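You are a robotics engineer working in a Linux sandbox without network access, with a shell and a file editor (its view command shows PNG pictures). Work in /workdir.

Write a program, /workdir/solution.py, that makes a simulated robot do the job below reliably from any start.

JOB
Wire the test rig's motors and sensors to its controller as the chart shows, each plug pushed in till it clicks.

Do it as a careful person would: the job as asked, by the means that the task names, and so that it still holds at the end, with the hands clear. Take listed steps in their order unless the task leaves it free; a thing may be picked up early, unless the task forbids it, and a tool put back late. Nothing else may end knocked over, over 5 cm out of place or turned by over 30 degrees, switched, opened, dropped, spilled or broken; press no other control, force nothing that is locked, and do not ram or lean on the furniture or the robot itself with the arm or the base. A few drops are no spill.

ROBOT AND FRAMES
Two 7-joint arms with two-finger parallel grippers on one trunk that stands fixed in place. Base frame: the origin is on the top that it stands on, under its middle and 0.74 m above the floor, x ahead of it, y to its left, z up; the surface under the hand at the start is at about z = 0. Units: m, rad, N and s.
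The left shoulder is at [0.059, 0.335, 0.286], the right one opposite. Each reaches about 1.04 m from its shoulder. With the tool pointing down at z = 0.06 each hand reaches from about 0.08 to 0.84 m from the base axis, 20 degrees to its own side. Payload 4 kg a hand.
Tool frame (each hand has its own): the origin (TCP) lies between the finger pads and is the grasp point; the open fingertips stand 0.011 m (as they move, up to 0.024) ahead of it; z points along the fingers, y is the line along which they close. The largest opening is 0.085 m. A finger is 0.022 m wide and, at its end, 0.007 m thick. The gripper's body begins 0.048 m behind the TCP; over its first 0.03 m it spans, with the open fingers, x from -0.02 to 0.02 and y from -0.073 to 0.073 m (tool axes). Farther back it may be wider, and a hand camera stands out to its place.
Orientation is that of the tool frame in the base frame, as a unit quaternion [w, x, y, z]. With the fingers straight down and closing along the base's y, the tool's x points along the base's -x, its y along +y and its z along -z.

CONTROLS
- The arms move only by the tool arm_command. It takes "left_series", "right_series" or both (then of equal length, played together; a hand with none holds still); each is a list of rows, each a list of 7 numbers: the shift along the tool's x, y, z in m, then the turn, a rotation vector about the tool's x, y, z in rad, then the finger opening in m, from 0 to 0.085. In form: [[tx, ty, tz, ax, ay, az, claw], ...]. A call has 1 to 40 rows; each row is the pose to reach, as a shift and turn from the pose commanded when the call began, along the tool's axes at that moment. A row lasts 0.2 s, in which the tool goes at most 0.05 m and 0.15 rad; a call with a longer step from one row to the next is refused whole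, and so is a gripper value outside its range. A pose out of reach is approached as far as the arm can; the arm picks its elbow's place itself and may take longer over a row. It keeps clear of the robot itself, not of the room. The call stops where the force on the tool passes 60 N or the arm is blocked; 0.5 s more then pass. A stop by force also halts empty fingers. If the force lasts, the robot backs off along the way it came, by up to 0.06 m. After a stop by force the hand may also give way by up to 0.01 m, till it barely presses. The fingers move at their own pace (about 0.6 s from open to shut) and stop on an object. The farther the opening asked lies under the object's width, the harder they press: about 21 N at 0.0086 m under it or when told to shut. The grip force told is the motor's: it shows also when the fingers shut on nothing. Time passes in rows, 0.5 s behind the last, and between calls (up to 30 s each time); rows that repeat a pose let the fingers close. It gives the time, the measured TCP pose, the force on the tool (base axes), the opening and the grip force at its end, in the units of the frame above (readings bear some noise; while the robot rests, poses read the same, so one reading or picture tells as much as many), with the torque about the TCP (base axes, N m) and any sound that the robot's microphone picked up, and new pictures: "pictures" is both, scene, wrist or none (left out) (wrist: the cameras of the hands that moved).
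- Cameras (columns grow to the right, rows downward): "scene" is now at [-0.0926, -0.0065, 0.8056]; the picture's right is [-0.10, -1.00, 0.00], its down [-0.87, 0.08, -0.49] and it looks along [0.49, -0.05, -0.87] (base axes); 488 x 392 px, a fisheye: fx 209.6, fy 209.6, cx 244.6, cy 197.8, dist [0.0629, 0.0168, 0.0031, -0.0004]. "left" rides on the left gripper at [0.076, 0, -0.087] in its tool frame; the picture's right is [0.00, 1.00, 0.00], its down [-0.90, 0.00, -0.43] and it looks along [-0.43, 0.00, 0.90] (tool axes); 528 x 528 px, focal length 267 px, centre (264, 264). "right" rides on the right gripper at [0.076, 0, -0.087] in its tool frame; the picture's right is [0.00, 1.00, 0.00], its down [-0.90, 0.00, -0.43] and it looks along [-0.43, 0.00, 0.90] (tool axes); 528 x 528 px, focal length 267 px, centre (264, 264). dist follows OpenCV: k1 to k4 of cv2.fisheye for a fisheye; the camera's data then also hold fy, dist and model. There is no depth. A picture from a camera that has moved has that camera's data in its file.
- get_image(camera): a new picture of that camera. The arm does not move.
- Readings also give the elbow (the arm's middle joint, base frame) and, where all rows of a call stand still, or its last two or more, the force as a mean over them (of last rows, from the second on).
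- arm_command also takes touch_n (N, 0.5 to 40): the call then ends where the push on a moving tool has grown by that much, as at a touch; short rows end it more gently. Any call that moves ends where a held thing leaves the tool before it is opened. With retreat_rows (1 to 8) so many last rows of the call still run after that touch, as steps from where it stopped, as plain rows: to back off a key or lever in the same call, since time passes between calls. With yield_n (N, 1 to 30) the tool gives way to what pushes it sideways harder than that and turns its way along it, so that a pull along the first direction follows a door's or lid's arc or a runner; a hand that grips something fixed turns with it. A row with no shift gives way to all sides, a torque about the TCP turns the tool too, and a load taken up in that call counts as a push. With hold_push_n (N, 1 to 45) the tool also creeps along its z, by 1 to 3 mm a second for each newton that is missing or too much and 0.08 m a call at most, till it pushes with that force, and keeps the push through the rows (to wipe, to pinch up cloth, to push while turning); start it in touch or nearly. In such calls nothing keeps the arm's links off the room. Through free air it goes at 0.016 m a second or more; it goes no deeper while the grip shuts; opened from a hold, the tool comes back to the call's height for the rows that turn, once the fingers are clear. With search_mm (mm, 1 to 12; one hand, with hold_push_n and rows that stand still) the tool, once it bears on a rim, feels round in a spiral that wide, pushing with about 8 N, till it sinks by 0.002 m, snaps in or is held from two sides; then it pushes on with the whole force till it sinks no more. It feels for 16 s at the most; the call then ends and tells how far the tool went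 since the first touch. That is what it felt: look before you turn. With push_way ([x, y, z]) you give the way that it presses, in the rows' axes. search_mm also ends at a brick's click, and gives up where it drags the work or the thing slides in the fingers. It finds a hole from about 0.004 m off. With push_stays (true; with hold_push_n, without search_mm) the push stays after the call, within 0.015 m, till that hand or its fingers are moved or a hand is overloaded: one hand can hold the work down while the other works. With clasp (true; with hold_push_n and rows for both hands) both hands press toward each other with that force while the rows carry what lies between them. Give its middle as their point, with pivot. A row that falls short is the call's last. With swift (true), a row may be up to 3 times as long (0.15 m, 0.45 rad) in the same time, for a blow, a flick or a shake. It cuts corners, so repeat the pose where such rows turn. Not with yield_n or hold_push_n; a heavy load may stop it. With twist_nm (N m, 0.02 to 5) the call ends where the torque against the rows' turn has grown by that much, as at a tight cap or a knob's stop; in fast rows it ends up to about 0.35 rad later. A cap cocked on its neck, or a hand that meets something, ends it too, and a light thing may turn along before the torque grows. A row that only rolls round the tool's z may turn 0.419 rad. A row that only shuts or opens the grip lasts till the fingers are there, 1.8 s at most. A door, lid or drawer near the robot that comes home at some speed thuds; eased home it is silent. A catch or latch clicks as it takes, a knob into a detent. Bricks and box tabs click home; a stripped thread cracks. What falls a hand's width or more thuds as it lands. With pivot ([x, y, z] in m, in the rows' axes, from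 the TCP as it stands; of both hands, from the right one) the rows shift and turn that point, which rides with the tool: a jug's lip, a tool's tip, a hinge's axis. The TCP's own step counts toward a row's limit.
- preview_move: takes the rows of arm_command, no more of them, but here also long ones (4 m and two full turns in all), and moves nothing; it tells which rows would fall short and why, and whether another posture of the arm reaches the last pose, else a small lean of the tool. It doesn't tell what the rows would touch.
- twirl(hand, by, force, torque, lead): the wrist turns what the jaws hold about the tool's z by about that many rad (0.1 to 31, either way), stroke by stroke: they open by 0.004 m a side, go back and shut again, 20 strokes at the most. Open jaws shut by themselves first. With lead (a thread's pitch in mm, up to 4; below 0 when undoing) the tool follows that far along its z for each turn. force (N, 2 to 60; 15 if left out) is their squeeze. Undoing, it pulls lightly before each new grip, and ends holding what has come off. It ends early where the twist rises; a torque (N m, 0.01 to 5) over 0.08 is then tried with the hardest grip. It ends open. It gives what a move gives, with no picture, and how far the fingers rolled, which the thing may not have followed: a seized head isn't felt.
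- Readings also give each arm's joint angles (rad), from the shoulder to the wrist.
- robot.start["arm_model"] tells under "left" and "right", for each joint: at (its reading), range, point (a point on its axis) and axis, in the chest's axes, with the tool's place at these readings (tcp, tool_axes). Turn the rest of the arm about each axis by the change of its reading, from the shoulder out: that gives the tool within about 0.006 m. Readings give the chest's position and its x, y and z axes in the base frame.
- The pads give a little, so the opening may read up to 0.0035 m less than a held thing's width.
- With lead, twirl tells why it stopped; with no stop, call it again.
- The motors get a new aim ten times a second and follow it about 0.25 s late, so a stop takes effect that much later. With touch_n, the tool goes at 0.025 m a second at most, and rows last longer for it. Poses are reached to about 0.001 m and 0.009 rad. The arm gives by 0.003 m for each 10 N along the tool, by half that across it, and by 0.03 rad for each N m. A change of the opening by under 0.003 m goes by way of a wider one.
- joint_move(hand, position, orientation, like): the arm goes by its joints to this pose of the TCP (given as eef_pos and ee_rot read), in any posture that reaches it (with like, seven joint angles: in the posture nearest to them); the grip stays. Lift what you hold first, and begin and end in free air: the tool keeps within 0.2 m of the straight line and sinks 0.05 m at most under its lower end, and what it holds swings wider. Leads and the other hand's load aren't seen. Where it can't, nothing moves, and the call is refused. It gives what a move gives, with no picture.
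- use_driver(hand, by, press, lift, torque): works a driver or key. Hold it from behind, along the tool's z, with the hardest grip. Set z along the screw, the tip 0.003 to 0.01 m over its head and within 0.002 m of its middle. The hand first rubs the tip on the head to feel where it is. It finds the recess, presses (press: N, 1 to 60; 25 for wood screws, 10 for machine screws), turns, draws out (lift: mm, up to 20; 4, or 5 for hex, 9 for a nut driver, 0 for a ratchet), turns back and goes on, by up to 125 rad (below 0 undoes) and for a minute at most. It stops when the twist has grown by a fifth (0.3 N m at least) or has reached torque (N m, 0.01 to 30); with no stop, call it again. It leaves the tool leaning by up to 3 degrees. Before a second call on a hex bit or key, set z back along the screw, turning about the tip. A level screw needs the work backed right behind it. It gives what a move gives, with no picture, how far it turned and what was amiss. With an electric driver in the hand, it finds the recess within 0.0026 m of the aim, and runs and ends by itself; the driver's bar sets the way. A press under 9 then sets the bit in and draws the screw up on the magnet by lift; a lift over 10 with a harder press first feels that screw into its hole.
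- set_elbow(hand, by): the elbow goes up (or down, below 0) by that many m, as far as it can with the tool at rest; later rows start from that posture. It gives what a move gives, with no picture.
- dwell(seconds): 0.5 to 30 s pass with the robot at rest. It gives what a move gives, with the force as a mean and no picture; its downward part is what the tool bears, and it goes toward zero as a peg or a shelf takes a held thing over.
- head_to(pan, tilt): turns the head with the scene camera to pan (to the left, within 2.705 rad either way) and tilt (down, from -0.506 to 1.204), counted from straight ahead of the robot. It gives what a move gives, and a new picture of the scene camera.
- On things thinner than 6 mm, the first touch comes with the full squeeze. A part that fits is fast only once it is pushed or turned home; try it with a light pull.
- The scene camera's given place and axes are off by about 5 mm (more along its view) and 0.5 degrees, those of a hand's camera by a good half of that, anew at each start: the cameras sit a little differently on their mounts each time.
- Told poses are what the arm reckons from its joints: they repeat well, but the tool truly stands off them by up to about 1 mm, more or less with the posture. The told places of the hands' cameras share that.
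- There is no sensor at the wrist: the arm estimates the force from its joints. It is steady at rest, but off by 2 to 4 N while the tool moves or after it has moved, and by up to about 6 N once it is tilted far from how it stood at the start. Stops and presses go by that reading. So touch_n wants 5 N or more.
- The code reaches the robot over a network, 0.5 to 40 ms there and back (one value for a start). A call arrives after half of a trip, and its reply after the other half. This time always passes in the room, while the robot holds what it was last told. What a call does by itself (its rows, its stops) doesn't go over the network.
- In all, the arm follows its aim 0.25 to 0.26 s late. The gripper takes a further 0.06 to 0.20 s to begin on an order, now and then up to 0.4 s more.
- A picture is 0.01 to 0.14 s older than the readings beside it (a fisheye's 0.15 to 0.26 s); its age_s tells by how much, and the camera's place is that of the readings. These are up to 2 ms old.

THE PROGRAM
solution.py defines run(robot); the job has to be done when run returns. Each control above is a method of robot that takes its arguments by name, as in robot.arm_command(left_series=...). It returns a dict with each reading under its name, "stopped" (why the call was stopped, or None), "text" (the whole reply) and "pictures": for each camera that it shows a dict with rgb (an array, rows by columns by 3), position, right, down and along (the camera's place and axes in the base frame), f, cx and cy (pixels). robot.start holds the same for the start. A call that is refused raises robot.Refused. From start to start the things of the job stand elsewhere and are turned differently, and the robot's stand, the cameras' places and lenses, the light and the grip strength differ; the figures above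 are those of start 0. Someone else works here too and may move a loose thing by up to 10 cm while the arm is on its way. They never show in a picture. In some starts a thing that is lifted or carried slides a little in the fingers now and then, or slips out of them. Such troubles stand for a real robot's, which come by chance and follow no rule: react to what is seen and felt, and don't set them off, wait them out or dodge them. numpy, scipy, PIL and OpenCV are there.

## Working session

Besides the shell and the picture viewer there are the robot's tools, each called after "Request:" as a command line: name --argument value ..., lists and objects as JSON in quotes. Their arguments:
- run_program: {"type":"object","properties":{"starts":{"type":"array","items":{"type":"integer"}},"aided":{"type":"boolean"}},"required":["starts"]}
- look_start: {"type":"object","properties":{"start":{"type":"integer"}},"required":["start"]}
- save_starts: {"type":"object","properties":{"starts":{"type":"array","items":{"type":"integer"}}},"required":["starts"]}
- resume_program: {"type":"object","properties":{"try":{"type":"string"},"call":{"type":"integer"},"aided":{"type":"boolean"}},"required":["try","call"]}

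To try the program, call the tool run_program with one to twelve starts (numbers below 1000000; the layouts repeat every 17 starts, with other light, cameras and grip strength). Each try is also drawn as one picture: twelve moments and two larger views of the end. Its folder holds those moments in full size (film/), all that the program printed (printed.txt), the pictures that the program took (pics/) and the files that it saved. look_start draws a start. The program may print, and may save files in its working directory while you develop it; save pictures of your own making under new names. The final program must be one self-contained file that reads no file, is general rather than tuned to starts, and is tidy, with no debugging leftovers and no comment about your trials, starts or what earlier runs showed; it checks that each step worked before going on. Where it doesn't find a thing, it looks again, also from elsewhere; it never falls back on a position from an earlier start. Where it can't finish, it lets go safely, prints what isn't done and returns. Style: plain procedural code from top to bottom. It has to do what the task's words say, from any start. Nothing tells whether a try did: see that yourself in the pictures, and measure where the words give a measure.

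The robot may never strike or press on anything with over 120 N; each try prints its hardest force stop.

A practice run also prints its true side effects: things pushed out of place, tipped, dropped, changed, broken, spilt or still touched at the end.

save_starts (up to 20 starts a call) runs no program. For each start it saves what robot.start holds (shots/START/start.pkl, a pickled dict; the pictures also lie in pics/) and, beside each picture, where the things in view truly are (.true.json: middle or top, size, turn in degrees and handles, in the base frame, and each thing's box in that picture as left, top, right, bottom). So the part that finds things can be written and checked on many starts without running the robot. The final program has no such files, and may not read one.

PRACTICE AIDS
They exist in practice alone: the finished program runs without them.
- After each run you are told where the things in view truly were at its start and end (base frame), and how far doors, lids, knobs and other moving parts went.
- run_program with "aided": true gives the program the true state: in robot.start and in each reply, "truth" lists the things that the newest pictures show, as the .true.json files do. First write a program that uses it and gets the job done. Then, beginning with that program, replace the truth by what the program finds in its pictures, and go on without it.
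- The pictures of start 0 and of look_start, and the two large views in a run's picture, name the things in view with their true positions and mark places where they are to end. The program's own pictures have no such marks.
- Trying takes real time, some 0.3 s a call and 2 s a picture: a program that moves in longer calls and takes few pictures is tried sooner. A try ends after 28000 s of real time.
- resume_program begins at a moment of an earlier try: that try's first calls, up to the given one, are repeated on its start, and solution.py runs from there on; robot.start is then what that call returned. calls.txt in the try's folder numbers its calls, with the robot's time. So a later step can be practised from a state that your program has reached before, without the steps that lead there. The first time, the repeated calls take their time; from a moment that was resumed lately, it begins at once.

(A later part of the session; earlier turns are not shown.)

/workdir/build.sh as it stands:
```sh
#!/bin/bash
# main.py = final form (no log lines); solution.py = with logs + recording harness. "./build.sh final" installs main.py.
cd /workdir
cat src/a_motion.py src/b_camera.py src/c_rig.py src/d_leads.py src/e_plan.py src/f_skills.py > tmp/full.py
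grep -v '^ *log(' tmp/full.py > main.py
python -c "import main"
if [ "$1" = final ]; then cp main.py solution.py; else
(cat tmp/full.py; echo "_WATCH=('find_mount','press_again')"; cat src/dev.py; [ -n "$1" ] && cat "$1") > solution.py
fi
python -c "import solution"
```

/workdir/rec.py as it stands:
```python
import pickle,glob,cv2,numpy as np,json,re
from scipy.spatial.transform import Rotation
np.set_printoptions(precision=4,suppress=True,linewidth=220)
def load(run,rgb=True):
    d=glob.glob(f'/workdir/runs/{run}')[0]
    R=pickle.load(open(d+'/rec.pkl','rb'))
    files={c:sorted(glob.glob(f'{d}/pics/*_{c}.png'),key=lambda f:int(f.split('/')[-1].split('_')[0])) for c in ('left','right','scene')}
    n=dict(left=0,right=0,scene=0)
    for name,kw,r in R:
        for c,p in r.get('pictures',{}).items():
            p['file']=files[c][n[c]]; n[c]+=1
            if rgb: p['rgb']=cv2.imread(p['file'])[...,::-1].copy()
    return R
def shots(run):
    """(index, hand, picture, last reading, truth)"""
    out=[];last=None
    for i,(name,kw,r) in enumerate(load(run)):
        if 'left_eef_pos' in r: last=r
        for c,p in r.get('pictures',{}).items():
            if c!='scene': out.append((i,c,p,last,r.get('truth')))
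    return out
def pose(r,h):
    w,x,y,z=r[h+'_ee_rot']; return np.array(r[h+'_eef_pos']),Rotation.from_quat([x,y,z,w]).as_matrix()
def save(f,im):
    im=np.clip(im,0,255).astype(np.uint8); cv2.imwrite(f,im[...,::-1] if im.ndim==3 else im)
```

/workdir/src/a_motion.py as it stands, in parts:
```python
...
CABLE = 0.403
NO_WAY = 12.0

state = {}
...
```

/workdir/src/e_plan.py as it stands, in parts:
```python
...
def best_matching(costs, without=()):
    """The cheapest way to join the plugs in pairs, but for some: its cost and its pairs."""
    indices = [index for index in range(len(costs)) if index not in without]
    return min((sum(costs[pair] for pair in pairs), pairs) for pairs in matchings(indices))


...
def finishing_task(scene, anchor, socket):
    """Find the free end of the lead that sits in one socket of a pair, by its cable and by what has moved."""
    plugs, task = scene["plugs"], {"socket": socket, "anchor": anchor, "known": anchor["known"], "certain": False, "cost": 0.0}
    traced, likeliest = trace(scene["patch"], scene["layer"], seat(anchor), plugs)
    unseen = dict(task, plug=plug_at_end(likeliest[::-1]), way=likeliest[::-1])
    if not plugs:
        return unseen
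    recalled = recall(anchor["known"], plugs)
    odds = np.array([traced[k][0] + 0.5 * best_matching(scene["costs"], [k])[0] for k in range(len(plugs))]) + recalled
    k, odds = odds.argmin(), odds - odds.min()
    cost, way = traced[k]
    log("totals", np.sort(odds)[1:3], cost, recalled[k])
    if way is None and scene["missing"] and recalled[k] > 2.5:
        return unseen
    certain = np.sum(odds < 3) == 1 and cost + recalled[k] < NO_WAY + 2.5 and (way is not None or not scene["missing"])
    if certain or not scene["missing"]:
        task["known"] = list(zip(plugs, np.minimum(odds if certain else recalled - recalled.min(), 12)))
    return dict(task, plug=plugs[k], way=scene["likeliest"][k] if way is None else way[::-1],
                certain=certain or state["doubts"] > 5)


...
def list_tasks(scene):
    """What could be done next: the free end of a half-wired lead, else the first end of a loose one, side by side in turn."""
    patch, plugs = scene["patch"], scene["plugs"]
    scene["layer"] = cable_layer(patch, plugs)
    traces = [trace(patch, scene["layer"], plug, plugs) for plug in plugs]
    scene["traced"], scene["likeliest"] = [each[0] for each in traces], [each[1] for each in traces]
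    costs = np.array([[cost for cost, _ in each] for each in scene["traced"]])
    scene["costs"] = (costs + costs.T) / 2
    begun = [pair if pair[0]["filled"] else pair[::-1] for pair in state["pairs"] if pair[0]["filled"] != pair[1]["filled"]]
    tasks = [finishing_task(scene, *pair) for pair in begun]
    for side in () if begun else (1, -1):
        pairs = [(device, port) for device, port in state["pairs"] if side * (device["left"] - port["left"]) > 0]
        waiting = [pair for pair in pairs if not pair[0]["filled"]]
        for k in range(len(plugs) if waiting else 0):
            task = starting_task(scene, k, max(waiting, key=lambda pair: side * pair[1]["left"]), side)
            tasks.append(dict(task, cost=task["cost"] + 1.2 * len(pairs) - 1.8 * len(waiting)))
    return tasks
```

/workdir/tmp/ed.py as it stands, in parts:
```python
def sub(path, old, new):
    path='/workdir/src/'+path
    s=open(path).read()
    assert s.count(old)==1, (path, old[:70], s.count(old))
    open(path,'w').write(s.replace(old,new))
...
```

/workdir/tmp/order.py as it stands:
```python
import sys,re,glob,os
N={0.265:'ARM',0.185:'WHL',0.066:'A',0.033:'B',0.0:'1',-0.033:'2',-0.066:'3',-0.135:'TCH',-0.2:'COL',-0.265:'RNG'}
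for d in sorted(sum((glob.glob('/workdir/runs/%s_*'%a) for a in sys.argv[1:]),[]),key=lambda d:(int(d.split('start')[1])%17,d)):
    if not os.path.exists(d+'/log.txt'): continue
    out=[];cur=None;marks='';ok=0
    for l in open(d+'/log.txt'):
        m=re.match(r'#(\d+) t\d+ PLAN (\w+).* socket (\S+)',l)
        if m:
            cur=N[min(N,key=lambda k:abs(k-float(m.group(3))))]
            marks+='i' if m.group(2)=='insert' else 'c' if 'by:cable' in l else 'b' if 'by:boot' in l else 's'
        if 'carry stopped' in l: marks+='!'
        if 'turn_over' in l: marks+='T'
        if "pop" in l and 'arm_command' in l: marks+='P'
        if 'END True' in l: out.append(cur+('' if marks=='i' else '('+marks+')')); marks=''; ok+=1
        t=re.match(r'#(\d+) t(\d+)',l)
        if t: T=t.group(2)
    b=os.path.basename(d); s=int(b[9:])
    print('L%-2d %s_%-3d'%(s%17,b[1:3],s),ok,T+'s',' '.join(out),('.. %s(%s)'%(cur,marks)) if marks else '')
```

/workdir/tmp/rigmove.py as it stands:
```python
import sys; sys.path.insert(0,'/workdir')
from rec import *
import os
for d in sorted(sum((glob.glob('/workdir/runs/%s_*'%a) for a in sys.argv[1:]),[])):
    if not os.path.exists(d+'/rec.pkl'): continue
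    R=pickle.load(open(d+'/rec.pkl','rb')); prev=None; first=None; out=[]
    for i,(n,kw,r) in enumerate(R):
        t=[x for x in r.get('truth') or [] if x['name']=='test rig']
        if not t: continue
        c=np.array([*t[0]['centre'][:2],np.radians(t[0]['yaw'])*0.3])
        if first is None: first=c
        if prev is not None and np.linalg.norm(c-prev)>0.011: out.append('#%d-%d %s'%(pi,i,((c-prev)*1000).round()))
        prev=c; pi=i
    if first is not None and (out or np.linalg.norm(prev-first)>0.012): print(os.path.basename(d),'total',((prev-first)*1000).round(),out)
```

```bash
cd /workdir/tmp; cat > e33.py <<'E'
from ed import *
sub('a_motion.py','NO_WAY = 12.0\n','''
# Odds against a cable's way: beyond the first it is as good as unseen, beyond the second there is none.
POOR_WAY = 8.0
NO_WAY = 12.0
''')
sub('e_plan.py','''    odds = np.array([traced[k][0] + 0.5 * best_matching(scene["costs"], [k])[0] for k in range(len(plugs))]) + recalled
''','''    odds = recalled + [min(traced[k][0], POOR_WAY) + best_matching(scene["costs"], [k])[0] for k in range(len(plugs))]
''')
sub('e_plan.py','''    return dict(task, plug=plugs[k], way=scene["likeliest"][k] if way is None else way[::-1],
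                certain=certain or state["doubts"] > 5)
''','''    likely = state["doubts"] > 5 and np.sum(odds < 3 - 0.25 * state["doubts"]) <= 1
    return dict(task, plug=plugs[k], way=scene["likeliest"][k] if way is None else way[::-1], certain=certain or likely)
''')
sub('e_plan.py','''    costs = np.array([[cost for cost, _ in each] for each in scene["traced"]])
''','''    costs = np.array([[min(cost, POOR_WAY) for cost, _ in each] for each in scene["traced"]])
''')
E
python e33.py; cd ..; ./build.sh; cd tmp; python replay.py 020_start51 100 200 | cut -c1-200
```

```text
    totals [ 3.0435 14.8264] 0.5774 0.0000
100 insert left {at:[ 0.2387 -0.2095  0.0065] yaw:-1.3894 sure:0.9777} 0.08 0.0 s 0.065 c 2.55 True None t 5.6 0.2
    totals [ 5.8759 26.7277] 0.6856 0.0000
107 insert left {at:[ 0.2378 -0.2071  0.0065] yaw:-1.4044 sure:0.9827} 0.08 0.0 s 0.065 c 2.64 True None t 5.4 0.1
    totals [ 8.7741 26.7917] 0.6682 0.0000
113 insert left {at:[ 0.2378 -0.2068  0.0065] yaw:-1.4044 sure:0.9806} 0.08 0.0 s 0.065 c 2.66 True None t 5.1 0.1
    totals [11.9577 26.8164] 0.6452 0.0000
119 insert left {at:[ 0.2381 -0.2068  0.0065] yaw:-1.4044 sure:0.9830} 0.08 0.0 s 0.065 c 2.65 True None t 4.9 0.1
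    totals [12.1947 26.7794] 0.6282 0.0000
125 insert left {at:[ 0.2375 -0.2071  0.0065] yaw:-1.4044 sure:0.9804} 0.08 0.0 s 0.065 c 2.62 True None t 5.0 0.1
    totals [ 3.8795 20.5136] 2.5360 -0.0000
151 insert left {at:[ 0.2507 -0.049   0.0065] yaw:-1.4644 sure:0.9305} 0.08 0.0 s 0.065 c 2.56 True None t 5.6 0.1
    totals [ 7.9276 24.5853] 2.5806 0.0000
160 shift left {at:[0.227  0.0941 0.002 ] yaw:-1.1583 by:cable} 0.0 0.0 s 0.065 c 2.02 True {at:[0.2516 0.0254 0.0065] yaw:-1.5708} t 5.5 0.2
    totals [11.7674 24.7748] 2.3911 0.0000
169 shift left {at:[0.2262 0.0926 0.002 ] yaw:-1.1883 by:cable} 0.0 0.0 s 0.065 c 2.06 True {at:[0.2516 0.0245 0.0065] yaw:-1.5708} t 5.3 0.1
    totals [13.624  24.8923] 2.3176 -0.0000
178 shift left {at:[0.2238 0.0911 0.002 ] yaw:-1.1700 by:cable} 0.0 0.0 s 0.065 c 1.87 True {at:[0.2519 0.023  0.0065] yaw:-1.5708} t 5.0 0.1
    totals [13.7103 24.875 ] 2.3142 0.0000
191 insert left {at:[ 0.2519 -0.0526  0.0065] yaw:-1.4044 sure:0.9554} 0.08 0.0 s 0.065 c 2.54 True None t 5.3 0.1
    totals [13.4117 24.7616] 2.3604 0.0000
200 insert left {at:[ 0.2522 -0.0526  0.0065] yaw:-1.3894 sure:0.9588} 0.08 0.0 s 0.065 c 2.58 True None t 5.3 0.1
```

Request:
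run_program --starts '[68,71,72,76,81,82,84,88,89,85,75,78]' --aided true

```text
start 68: the program ran to its end; ended at 845 s after 462 calls; force stops 0; side effects: none; picture: runs/021_start68/film.png
truly, at the start (base frame, m): black lead middle [0.16, -0.123, 0.003]; lead plug middle [0.088, 0.084, 0.007], turned 16.0 degrees; lead plug middle [0.186, -0.334, 0.007], turned 171.0 degrees; black lead middle [0.15, 0.028, 0.004]; lead plug middle [0.184, 0.243, 0.007], turned 2.0 degrees; lead plug middle [0.102, -0.185, 0.007], turned 178.0 degrees; black lead middle [0.217, 0.031, 0.003]; lead plug middle [0.22, 0.253, 0.007], turned -1.0 degrees; black lead middle [0.242, -0.035, 0.003]; lead plug middle [0.244, 0.187, 0.007], turned -1.0 degrees; lead plug middle [0.24, -0.256, 0.007], turned 179.0 degrees; black lead middle [0.286, -0.038, 0.003]; lead plug middle [0.281, 0.184, 0.007], turned 1.0 degrees; lead plug middle [0.291, -0.259, 0.007], turned -179.0 degrees; wiring chart middle [0.582, -0.005, 0.133], turned -88.0 degrees; test rig middle [0.401, -0.029, 0.043], turned -92.0 degrees
truly, at the end (base frame, m): black lead middle [0.236, 0.126, 0.017]; lead plug middle [0.344, 0.238, 0.036], turned -91.0 degrees; lead plug middle [0.335, 0.006, 0.036], turned -92.0 degrees; black lead middle [0.233, -0.157, 0.021]; lead plug middle [0.334, -0.027, 0.036], turned -92.0 degrees; lead plug middle [0.323, -0.292, 0.036], turned -93.0 degrees; black lead middle [0.246, -0.065, 0.024]; lead plug middle [0.333, -0.059, 0.036], turned -93.0 degrees; lead plug middle [0.328, -0.162, 0.036], turned -92.0 degrees; black lead middle [0.24, 0.138, 0.016]; lead plug middle [0.342, 0.158, 0.036], turned -92.0 degrees; lead plug middle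 [0.337, 0.039, 0.036], turned -93.0 degrees; black lead middle [0.22, -0.136, 0.015]; lead plug middle [0.331, -0.093, 0.036], turned -93.0 degrees; lead plug middle [0.325, -0.226, 0.036], turned -95.0 degrees

start 71: the program ran to its end; ended at 888 s after 519 calls; force stops 0; side effects: none; picture: runs/021_start71/film.png
truly, at the start (base frame, m): black lead middle [0.166, 0.038, 0.003]; lead plug middle [0.202, 0.256, 0.007], turned -9.0 degrees; lead plug middle [0.129, -0.181, 0.007], turned 171.0 degrees; black lead middle [0.233, 0.103, 0.003]; lead plug middle [0.243, 0.324, 0.007], turned -3.0 degrees; lead plug middle [0.223, -0.119, 0.007], turned 177.0 degrees; black lead middle [0.269, 0.052, 0.003]; lead plug middle [0.277, 0.273, 0.007], turned -2.0 degrees; lead plug middle [0.261, -0.169, 0.007], turned 178.0 degrees; black lead middle [0.333, 0.166, 0.004]; lead plug middle [0.352, 0.386, 0.007], turned -5.0 degrees; lead plug middle [0.316, -0.054, 0.007], turned 175.0 degrees; black lead middle [0.333, 0.009, 0.004]; lead plug middle [0.344, 0.228, 0.007], turned -7.0 degrees; lead plug middle [0.32, -0.212, 0.007], turned 175.0 degrees; test rig middle [0.436, 0.014, 0.043], turned -89.0 degrees
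truly, at the end (base frame, m): black lead middle [0.282, 0.129, 0.027]; lead plug middle [0.363, 0.28, 0.036], turned -89.0 degrees; lead plug middle [0.364, 0.048, 0.036], turned -90.0 degrees; black lead middle [0.269, -0.113, 0.022]; lead plug middle [0.364, 0.014, 0.036], turned -89.0 degrees; lead plug middle [0.365, -0.25, 0.036], turned -91.0 degrees; black lead middle [0.251, -0.064, 0.016]; lead plug middle [0.365, -0.019, 0.036], turned -88.0 degrees; lead plug middle [0.365, -0.121, 0.036], turned -89.0 degrees; black lead middle [0.286, 0.116, 0.017]; lead plug middle [0.363, 0.2, 0.036], turned -90.0 degrees; lead plug middle [0.363, 0.079, 0.036], turned -84.0 degrees; black lead middle [0.326, -0.038, 0.029]; lead plug middle [0.363, -0.05, 0.036], turned -94.0 degrees; lead plug middle [0.366, -0.185, 0.036], turned -91.0 degrees

start 72: the program ran to its end; ended at 843 s after 480 calls; force stops 0; side effects: none; picture: runs/021_start72/film.png
truly, at the start (base frame, m): black lead middle [0.136, 0.151, 0.003]; lead plug middle [0.145, -0.07, 0.007], turned -178.0 degrees; black lead middle [0.191, 0.169, 0.003]; lead plug middle [0.189, 0.391, 0.007], turned 0.0 degrees; lead plug middle [0.192, -0.052, 0.007], turned -180.0 degrees; black lead middle [0.231, 0.056, 0.003]; lead plug middle [0.21, 0.277, 0.007], turned 6.0 degrees; lead plug middle [0.256, -0.164, 0.007], turned -171.0 degrees; black lead middle [0.248, 0.147, 0.003]; lead plug middle [0.237, 0.369, 0.007], turned 2.0 degrees; lead plug middle [0.269, -0.073, 0.007], turned -170.0 degrees; black lead middle [0.304, 0.088, 0.003]; lead plug middle [0.304, 0.31, 0.007], turned 0.0 degrees; lead plug middle [0.303, -0.133, 0.007], turned 180.0 degrees;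 test rig middle [0.393, 0.102, 0.043], turned -90.0 degrees; wiring chart middle [0.582, 0.056, 0.133], turned -92.0 degrees
truly, at the end (base frame, m): black lead middle [0.222, 0.237, 0.022]; lead plug middle [0.32, 0.366, 0.036], turned -89.0 degrees; lead plug middle [0.323, 0.134, 0.036], turned -90.0 degrees; black lead middle [0.228, -0.033, 0.02]; lead plug middle [0.323, 0.101, 0.036], turned -89.0 degrees; lead plug middle [0.324, -0.164, 0.036], turned -90.0 degrees; black lead middle [0.216, 0.034, 0.014]; lead plug middle [0.323, 0.069, 0.036], turned -90.0 degrees; lead plug middle [0.323, -0.034, 0.036], turned -90.0 degrees; black lead middle [0.234, 0.007, 0.016]; lead plug middle [0.323, 0.036, 0.036], turned -90.0 degrees; lead plug middle [0.323, -0.099, 0.036], turned -91.0 degrees; black lead middle [0.23, 0.186, 0.016]; lead plug middle [0.322, 0.286, 0.036], turned -90.0 degrees; lead plug middle [0.322, 0.167, 0.036], turned -88.0 degrees

start 76: the program ran to its end; ended at 622 s after 342 calls; force stops 0; side effects: none; picture: runs/021_start76/film.png
truly, at the start (base frame, m): black lead middle [0.204, -0.099, 0.003]; lead plug middle [0.196, 0.122, 0.007], turned 2.0 degrees; black lead middle [0.234, 0.007, 0.003]; lead plug middle [0.24, 0.228, 0.007], turned -2.0 degrees; black lead middle [0.26, -0.111, 0.003]; lead plug middle [0.269, 0.11, 0.007], turned -2.0 degrees; black lead middle [0.308, -0.101, 0.003]; lead plug middle [0.304, 0.121, 0.007], turned 1.0 degrees; lead plug middle [0.312, -0.322, 0.007], turned -179.0 degrees; black lead middle [0.335, -0.026, 0.003]; lead plug middle [0.323, 0.195, 0.007], turned 3.0 degrees; lead plug middle [0.347, -0.247, 0.007], turned -177.0 degrees; test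 rig middle [0.436, -0.05, 0.043], turned -90.0 degrees; wiring chart middle [0.621, -0.085, 0.133], turned -95.0 degrees; cleaning caddy middle [0.38, 0.435, 0.023], turned -90.0 degrees
truly, at the end (base frame, m): black lead middle [0.288, -0.144, 0.027]; lead plug middle [0.371, -0.048, 0.036], turned -90.0 degrees; lead plug middle [0.363, -0.312, 0.036], turned -96.0 degrees; black lead middle [0.277, 0.08, 0.017]; lead plug middle [0.375, 0.216, 0.036], turned -88.0 degrees; lead plug middle [0.371, -0.016, 0.036], turned -91.0 degrees; black lead middle [0.268, -0.095, 0.021]; lead plug middle [0.37, -0.081, 0.036], turned -91.0 degrees; lead plug middle [0.368, -0.184, 0.036], turned -91.0 degrees; black lead middle [0.269, -0.141, 0.016]; lead plug middle [0.369, -0.114, 0.036], turned -92.0 degrees; lead plug middle [0.365, -0.248, 0.036], turned -93.0 degrees; black lead middle [0.284, 0.029, 0.017]; lead plug middle [0.373, 0.136, 0.036], turned -89.0 degrees; lead plug middle [0.372, 0.018, 0.036], turned -93.0 degrees

start 81: the program ran to its end; ended at 1168 s after 663 calls; force stops 0; side effects: none; picture: runs/021_start81/film.png
truly, at the start (base frame, m): black lead middle [0.208, -0.038, 0.003]; lead plug middle [0.215, 0.181, 0.007], turned -4.0 degrees; black lead middle [0.191, 0.065, 0.005]; lead plug middle [0.156, 0.283, 0.007], turned 9.0 degrees; lead plug middle [0.238, -0.149, 0.007], turned -157.0 degrees; black lead middle [0.285, 0.091, 0.003]; lead plug middle [0.271, 0.311, 0.007], turned 9.0 degrees; lead plug middle [0.291, -0.13, 0.007], turned -177.0 degrees; black lead middle [0.259, 0.001, 0.003]; lead plug middle [0.245, 0.222, 0.007], turned 10.0 degrees; lead plug middle [0.252, -0.22, 0.007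], turned 177.0 degrees; black lead middle [0.337, -0.008, 0.003]; lead plug middle [0.325, 0.213, 0.007], turned 3.0 degrees; lead plug middle [0.35, -0.229, 0.007], turned -177.0 degrees; test rig middle [0.455, 0.023, 0.043], turned -89.0 degrees; wiring chart middle [0.629, 0.06, 0.133], turned -89.0 degrees
truly, at the end (base frame, m): black lead middle [0.32, -0.064, 0.025]; lead plug middle [0.397, 0.03, 0.036], turned -91.0 degrees; lead plug middle [0.389, -0.234, 0.036], turned -98.0 degrees; black lead middle [0.323, 0.196, 0.019]; black lead middle [0.301, 0.146, 0.015]; lead plug middle [0.398, 0.094, 0.036], turned -88.0 degrees; black lead middle [0.282, -0.039, 0.014]; lead plug middle [0.393, -0.002, 0.035], turned -96.0 degrees; black lead middle [0.322, -0.04, 0.017]; lead plug middle [0.393, -0.17, 0.036], turned -93.0 degrees
Not done: the lead for row 2 of the chart is not plugged in at both ends.

start 82: the program ran to its end; ended at 567 s after 308 calls; force stops 0; side effects: none; picture: runs/021_start82/film.png
truly, at the start (base frame, m): black lead middle [0.155, -0.022, 0.003]; lead plug middle [0.129, 0.198, 0.007], turned 7.0 degrees; lead plug middle [0.18, -0.242, 0.007], turned -173.0 degrees; black lead middle [0.243, 0.04, 0.003]; lead plug middle [0.248, 0.261, 0.007], turned -1.0 degrees; lead plug middle [0.239, -0.181, 0.007], turned 179.0 degrees; black lead middle [0.318, -0.141, 0.004]; lead plug middle [0.372, 0.073, 0.007], turned -21.0 degrees; lead plug middle [0.291, -0.36, 0.007], turned 175.0 degrees; black lead middle [0.315, -0.168, 0.003]; lead plug middle [0.31, 0.044, 0.007], turned -18.0 degrees; lead plug middle [0.346, -0.383, 0.007], turned -179.0 degrees; black lead middle [0.347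, -0.033, 0.003]; lead plug middle [0.364, 0.187, 0.007], turned -12.0 degrees; lead plug middle [0.325, -0.252, 0.007], turned 169.0 degrees; test rig middle [0.464, 0.003, 0.043], turned -90.0 degrees
truly, at the end (base frame, m): black lead middle [0.289, 0.155, 0.017]; lead plug middle [0.392, 0.268, 0.036], turned -90.0 degrees; lead plug middle [0.393, 0.036, 0.036], turned -90.0 degrees; black lead middle [0.298, -0.131, 0.019]; lead plug middle [0.393, 0.003, 0.036], turned -90.0 degrees; lead plug middle [0.394, -0.262, 0.036], turned -90.0 degrees; black lead middle [0.299, -0.064, 0.016]; lead plug middle [0.394, -0.03, 0.036], turned -90.0 degrees; lead plug middle [0.394, -0.132, 0.036], turned -90.0 degrees; black lead middle [0.307, 0.083, 0.016]; lead plug middle [0.391, 0.187, 0.036], turned -88.0 degrees; lead plug middle [0.393, 0.069, 0.036], turned -89.0 degrees; black lead middle [0.324, -0.081, 0.016]; lead plug middle [0.394, -0.063, 0.036], turned -90.0 degrees; lead plug middle [0.394, -0.197, 0.036], turned -90.0 degrees

start 84: the program ran to its end; ended at 1427 s after 676 calls; force stops 0; side effects: none; picture: runs/021_start84/film.png
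truly, at the start (base frame, m): black lead middle [0.177, 0.103, 0.003]; lead plug middle [0.197, 0.324, 0.007], turned -5.0 degrees; lead plug middle [0.157, -0.117, 0.007], turned 175.0 degrees; black lead middle [0.226, 0.033, 0.003]; lead plug middle [0.214, 0.254, 0.007], turned 3.0 degrees; lead plug middle [0.236, -0.189, 0.007], turned -177.0 degrees; black lead middle [0.298, -0.067, 0.003]; lead plug middle [0.27, 0.153, 0.007], turned 7.0 degrees; lead plug middle [0.327, -0.286, 0.007], turned -171.0 degrees; black lead middle [0.308, 0.074, 0.004]; lead plug middle [0.292, 0.294, 0.007], turned 3.0 degrees; lead plug middle [0.352, -0.143, 0.007], turned -159.0 degrees; black lead middle [0.333, 0.009, 0.003]; lead plug middle [0.336, 0.231, 0.007], turned -1.0 degrees; lead plug middle [0.33, -0.212, 0.007], turned -179.0 degrees; test rig middle [0.448, -0.022, 0.043], turned -87.0 degrees
truly, at the end (base frame, m): black lead middle [0.177, 0.103, 0.003]; lead plug middle [0.197, 0.324, 0.007], turned -5.0 degrees; lead plug middle [0.157, -0.117, 0.007], turned 175.0 degrees; black lead middle [0.206, 0.032, 0.003]; lead plug middle [0.214, 0.253, 0.007], turned -3.0 degrees; lead plug middle [0.226, -0.187, 0.007], turned -172.0 degrees; black lead middle [0.345, 0.052, 0.012]; lead plug middle [0.44, 0.169, 0.036], turned -93.0 degrees; lead plug middle [0.337, -0.075, 0.01], turned 169.0 degrees; black lead middle [0.338, 0.119, 0.007]; lead plug middle [0.31, 0.333, 0.007], turned 24.0 degrees; lead plug middle [0.323, -0.101, 0.007], turned -175.0 degrees; black lead middle [0.338, -0.097, 0.015]; lead plug middle [0.422, -0.08, 0.036], turned -98.0 degrees; lead plug middle [0.416, -0.214, 0.036], turned -96.0 degrees
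Not done: the lead for row 1 of the chart is not plugged in at both ends.
Not done: the lead for row 2 of the chart is not plugged in at both ends.
Not done: the lead for row 3 of the chart is not plugged in at both ends.
Not done: the lead for row 4 of the chart is not plugged in at both ends.

start 88: the program ran to its end; ended at 736 s after 419 calls; force stops 0; side effects: none; picture: runs/021_start88/film.png
truly, at the start (base frame, m): black lead middle [0.166, 0.038, 0.003]; lead plug middle [0.129, -0.181, 0.007], turned 171.0 degrees; black lead middle [0.233, 0.103, 0.003]; lead plug middle [0.223, -0.119, 0.007], turned 177.0 degrees; black lead middle [0.269, 0.052, 0.003]; lead plug middle [0.261, -0.169, 0.007], turned 178.0 degrees; black lead middle [0.333, 0.166, 0.004]; lead plug middle [0.352, 0.386, 0.007], turned -5.0 degrees; lead plug middle [0.316, -0.054, 0.007], turned 175.0 degrees; black lead middle [0.333, 0.009, 0.004]; lead plug middle [0.344, 0.228, 0.007], turned -7.0 degrees; lead plug middle [0.32, -0.212, 0.007], turned 175.0 degrees; test rig middle [0.436, 0.014, 0.043], turned -89.0 degrees; wiring chart middle [0.623, 0.017, 0.133], turned -91.0 degrees; cleaning caddy middle [0.38, 0.535, 0.023], turned -90.0 degrees
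truly, at the end (base frame, m): black lead middle [0.26, 0.166, 0.018]; lead plug middle [0.363, 0.279, 0.036], turned -89.0 degrees; lead plug middle [0.365, 0.047, 0.036], turned -91.0 degrees; black lead middle [0.27, -0.121, 0.02]; lead plug middle [0.365, 0.014, 0.037], turned -89.0 degrees; lead plug middle [0.368, -0.252, 0.036], turned -90.0 degrees; black lead middle [0.253, -0.082, 0.016]; lead plug middle [0.366, -0.02, 0.036], turned -89.0 degrees; lead plug middle [0.367, -0.122, 0.036], turned -89.0 degrees; black lead middle [0.267, 0.106, 0.014]; lead plug middle [0.363, 0.199, 0.036], turned -89.0 degrees; lead plug middle [0.365, 0.079, 0.036], turned -88.0 degrees; black lead middle [0.301, -0.06, 0.02]; lead plug middle [0.366, -0.052, 0.036], turned -90.0 degrees; lead plug middle [0.368, -0.186, 0.036], turned -90.0 degrees

start 89: the program ran to its end; ended at 928 s after 549 calls; force stops 0; side effects: none; picture: runs/021_start89/film.png
truly, at the start (base frame, m): black lead middle [0.136, 0.151, 0.003]; lead plug middle [0.145, -0.07, 0.007], turned -178.0 degrees; black lead middle [0.191, 0.169, 0.003]; lead plug middle [0.189, 0.391, 0.007], turned 0.0 degrees; lead plug middle [0.192, -0.052, 0.007], turned -180.0 degrees; black lead middle [0.231, 0.056, 0.003]; lead plug middle [0.21, 0.277, 0.007], turned 6.0 degrees; lead plug middle [0.256, -0.164, 0.007], turned -171.0 degrees; black lead middle [0.248, 0.147, 0.003]; lead plug middle [0.237, 0.369, 0.007], turned 2.0 degrees; lead plug middle [0.269, -0.073, 0.007], turned -170.0 degrees; black lead middle [0.304, 0.088, 0.003]; lead plug middle [0.304, 0.31, 0.007], turned 0.0 degrees; lead plug middle [0.303, -0.133, 0.007], turned 180.0 degrees; wiring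 chart middle [0.582, 0.056, 0.133], turned -92.0 degrees; test rig middle [0.393, 0.102, 0.043], turned -90.0 degrees
truly, at the end (base frame, m): black lead middle [0.219, 0.253, 0.017]; lead plug middle [0.321, 0.366, 0.036], turned -90.0 degrees; lead plug middle [0.323, 0.134, 0.036], turned -90.0 degrees; black lead middle [0.227, -0.031, 0.022]; lead plug middle [0.323, 0.102, 0.036], turned -90.0 degrees; lead plug middle [0.324, -0.164, 0.036], turned -90.0 degrees; black lead middle [0.217, 0.029, 0.017]; lead plug middle [0.323, 0.069, 0.036], turned -90.0 degrees; lead plug middle [0.323, -0.034, 0.036], turned -90.0 degrees; black lead middle [0.225, -0.001, 0.016]; lead plug middle [0.323, 0.035, 0.036], turned -90.0 degrees; lead plug middle [0.323, -0.099, 0.036], turned -90.0 degrees; black lead middle [0.234, 0.178, 0.019]; lead plug middle [0.322, 0.286, 0.036], turned -90.0 degrees; lead plug middle [0.322, 0.167, 0.036], turned -89.0 degrees

start 85: the program ran to its end; ended at 925 s after 490 calls; force stops 0; side effects: none; picture: runs/021_start85/film.png
truly, at the start (base frame, m): black lead middle [0.16, -0.123, 0.003]; lead plug middle [0.088, 0.084, 0.007], turned 16.0 degrees; lead plug middle [0.186, -0.334, 0.007], turned 171.0 degrees; black lead middle [0.15, 0.027, 0.004]; lead plug middle [0.184, 0.243, 0.007], turned 2.0 degrees; lead plug middle [0.102, -0.185, 0.007], turned 178.0 degrees; black lead middle [0.217, 0.031, 0.003]; lead plug middle [0.22, 0.253, 0.007], turned -1.0 degrees; lead plug middle [0.216, -0.19, 0.007], turned -180.0 degrees; black lead middle [0.242, -0.035, 0.003]; lead plug middle [0.244, 0.187, 0.007], turned -1.0 degrees; lead plug middle [0.24, -0.256, 0.007], turned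 179.0 degrees; black lead middle [0.286, -0.038, 0.003]; lead plug middle [0.281, 0.184, 0.007], turned 1.0 degrees; lead plug middle [0.291, -0.259, 0.007], turned -179.0 degrees; wiring chart middle [0.582, -0.005, 0.133], turned -88.0 degrees
truly, at the end (base frame, m): black lead middle [0.227, -0.151, 0.016]; lead plug middle [0.328, -0.027, 0.036], turned -92.0 degrees; lead plug middle [0.317, -0.291, 0.036], turned -93.0 degrees; black lead middle [0.233, 0.124, 0.016]; lead plug middle [0.339, 0.238, 0.036], turned -92.0 degrees; lead plug middle [0.33, 0.006, 0.036], turned -92.0 degrees; black lead middle [0.21, -0.114, 0.018]; lead plug middle [0.327, -0.06, 0.036], turned -93.0 degrees; lead plug middle [0.323, -0.162, 0.036], turned -92.0 degrees; black lead middle [0.26, 0.158, 0.018]; lead plug middle [0.335, 0.158, 0.036], turned -93.0 degrees; lead plug middle [0.331, 0.039, 0.036], turned -92.0 degrees; black lead middle [0.21, -0.155, 0.017]; lead plug middle [0.326, -0.093, 0.036], turned -92.0 degrees; lead plug middle [0.32, -0.227, 0.036], turned -92.0 degrees

start 75: the program ran to its end; ended at 733 s after 397 calls; force stops 0; side effects: none; picture: runs/021_start75/film.png
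truly, at the start (base frame, m): black lead middle [0.122, -0.147, 0.003]; lead plug middle [0.079, 0.068, 0.007], turned 6.0 degrees; lead plug middle [0.169, -0.362, 0.007], turned -171.0 degrees; black lead middle [0.162, -0.004, 0.004]; lead plug middle [0.094, -0.215, 0.007], turned 157.0 degrees; black lead middle [0.219, -0.183, 0.004]; lead plug middle [0.214, -0.403, 0.007], turned 178.0 degrees; black lead middle [0.219, -0.097, 0.003]; lead plug middle [0.21, 0.123, 0.007], turned 2.0 degrees; black lead middle [0.292, -0.147, 0.003]; lead plug middle [0.289, -0.369, 0.007], turned 179.0 degrees; wiring chart middle [0.582, -0.175, 0.133], turned -90.0 degrees; test rig middle [0.391, -0.095, 0.043], turned -90.0 degrees
truly, at the end (base frame, m): black lead middle [0.222, -0.224, 0.022]; lead plug middle [0.32, -0.095, 0.035], turned -90.0 degrees; lead plug middle [0.32, -0.36, 0.036], turned -92.0 degrees; black lead middle [0.218, 0.052, 0.018]; lead plug middle [0.32, 0.17, 0.036], turned -90.0 degrees; lead plug middle [0.32, -0.062, 0.036], turned -90.0 degrees; black lead middle [0.218, -0.003, 0.014]; lead plug middle [0.32, 0.09, 0.036], turned -90.0 degrees; lead plug middle [0.32, -0.03, 0.036], turned -89.0 degrees; black lead middle [0.206, -0.173, 0.016]; lead plug middle [0.321, -0.128, 0.036], turned -90.0 degrees; lead plug middle [0.321, -0.23, 0.036], turned -90.0 degrees; black lead middle [0.248, -0.167, 0.02]; lead plug middle [0.321, -0.161, 0.036], turned -91.0 degrees; lead plug middle [0.32, -0.294, 0.036], turned -93.0 degrees

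start 78: the program ran to its end; ended at 717 s after 384 calls; force stops 0; side effects: none; picture: runs/021_start78/film.png
truly, at the start (base frame, m): black lead middle [0.127, -0.02, 0.003]; lead plug middle [0.137, 0.201, 0.007], turned -3.0 degrees; lead plug middle [0.117, -0.242, 0.007], turned 177.0 degrees; black lead middle [0.231, 0.022, 0.003]; lead plug middle [0.266, 0.24, 0.007], turned -8.0 degrees; lead plug middle [0.194, -0.194, 0.007], turned 177.0 degrees; black lead middle [0.297, -0.183, 0.004]; lead plug middle [0.329, 0.035, 0.007], turned -7.0 degrees; lead plug middle [0.277, -0.402, 0.007], turned -178.0 degrees; black lead middle [0.229, -0.096, 0.003]; lead plug middle [0.268, 0.122, 0.007], turned -10.0 degrees; lead plug middle [0.186, -0.313, 0.007], turned 167.0 degrees; black lead middle [0.296, -0.077, 0.003]; lead plug middle [0.296, 0.143, 0.007], turned -8.0 degrees; lead plug middle [0.298, -0.298, 0.007], turned 173.0 degrees; wiring chart middle [0.59, -0.074, 0.133], turned -91.0 degrees
truly, at the end (base frame, m): black lead middle [0.236, 0.047, 0.018]; lead plug middle [0.333, 0.169, 0.036], turned -88.0 degrees; lead plug middle [0.338, -0.063, 0.036], turned -90.0 degrees; black lead middle [0.241, -0.175, 0.019]; lead plug middle [0.341, -0.129, 0.036], turned -88.0 degrees; lead plug middle [0.343, -0.231, 0.036], turned -89.0 degrees; black lead middle [0.247, -0.193, 0.017]; lead plug middle [0.341, -0.162, 0.036], turned -89.0 degrees; lead plug middle [0.344, -0.296, 0.036], turned -89.0 degrees; black lead middle [0.247, -0.22, 0.018]; lead plug middle [0.34, -0.096, 0.035], turned -88.0 degrees; lead plug middle [0.345, -0.361, 0.036], turned -89.0 degrees; black lead middle [0.244, -0.013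, 0.017]; lead plug middle [0.334, 0.089, 0.036], turned -87.0 degrees; lead plug middle [0.338, -0.03, 0.036], turned -88.0 degrees
```

```bash
cd /workdir && python tmp/verify.py 021; python tmp/order.py 021; python tmp/rigmove.py 021; wc -l src/*.py main.py
```

```text
021_start68 OK  depth -71.3 res -0.8..0.5
021_start71 OK  depth -70.9 res -1.4..0.9
021_start72 OK  depth -70.4 res -1.0..0.7
021_start75 OK  depth -70.7 res -0.5..0.7
021_start76 OK  depth -71.1 res -1.3..1.0
021_start78 OK  depth -70.6 res -0.9..0.9
021_start81 BAD [['1', 'RNG'], ['ARM', 'loose'], ['WHL', 'A'], ['2', 'TCH'], ['3', 'COL']] depth -83.6 res -104.3..13.9
021_start82 OK  depth -70.8 res -1.1..0.7
021_start84 BAD [['loose', 'loose'], ['loose', 'loose'], ['WHL', 'loose'], ['loose', 'loose'], ['3', 'COL']] depth -197.8 res -159.9..147.7
021_start85 OK  depth -70.9 res -0.7..0.5
021_start88 OK  depth -70.7 res -0.5..0.4
021_start89 OK  depth -70.3 res -0.5..0.5
L0  21_68  10 845s COL 3 WHL A(iibcibibcsci) TCH 2(cbi) RNG 1 ARM B 
L0  21_85  10 926s COL 3 WHL A(icicbicbibciccbsi) TCH 2 ARM B RNG 1 
L3  21_71  11 888s COL 3(si) WHL(s!i) A(ssssssi!iiP) COL TCH 2 ARM B RNG 1 
L3  21_88  10 736s COL 3(sbbsci) WHL(si) A TCH 2 ARM B RNG(ii) 1(ibici) 
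L4  21_72  10 843s COL 3(icci) WHL(ci) A TCH 2 RNG(bi) 1 B ARM(ccccsii) 
L4  21_89  11 928s COL 3(iccci) WHL(ci) A TCH 2 RNG(bi) 1 ARM(ci) B 1(cccP!ii) 
L7  21_75  10 733s COL(s!bi) 3 WHL A(biici) TCH 2 ARM B RNG(sci) 1 
L8  21_76  10 622s WHL A(si) COL 3 TCH 2 RNG 1 ARM B(i!si) 
L10 21_78  10 717s COL 3(ccci) WHL(bci) A TCH 2 ARM B RNG 1(ibci) 
L13 21_81  9 1168s COL 3 WHL A TCH 2 RNG 1 ARM .. B(bbib!biiibbbc!ic!c!bibbc!bbbcc)
L14 21_82  10 567s COL 3(bi) WHL A TCH 2(si) ARM B RNG 1 
L16 21_84  3 1427s COL 3 WHL .. A(ic!cc!csbcisiiiiiiiiicbcbcb)
021_start81 total [ 13.   5. -10.] []
021_start84 total [ 51.   2. -37.] []
   144 src/a_motion.py
    96 src/b_camera.py
   186 src/c_rig.py
   146 src/d_leads.py
    50 src/dev.py
   299 src/e_plan.py
   643 src/f_skills.py
  1490 main.py
  3054 total
```

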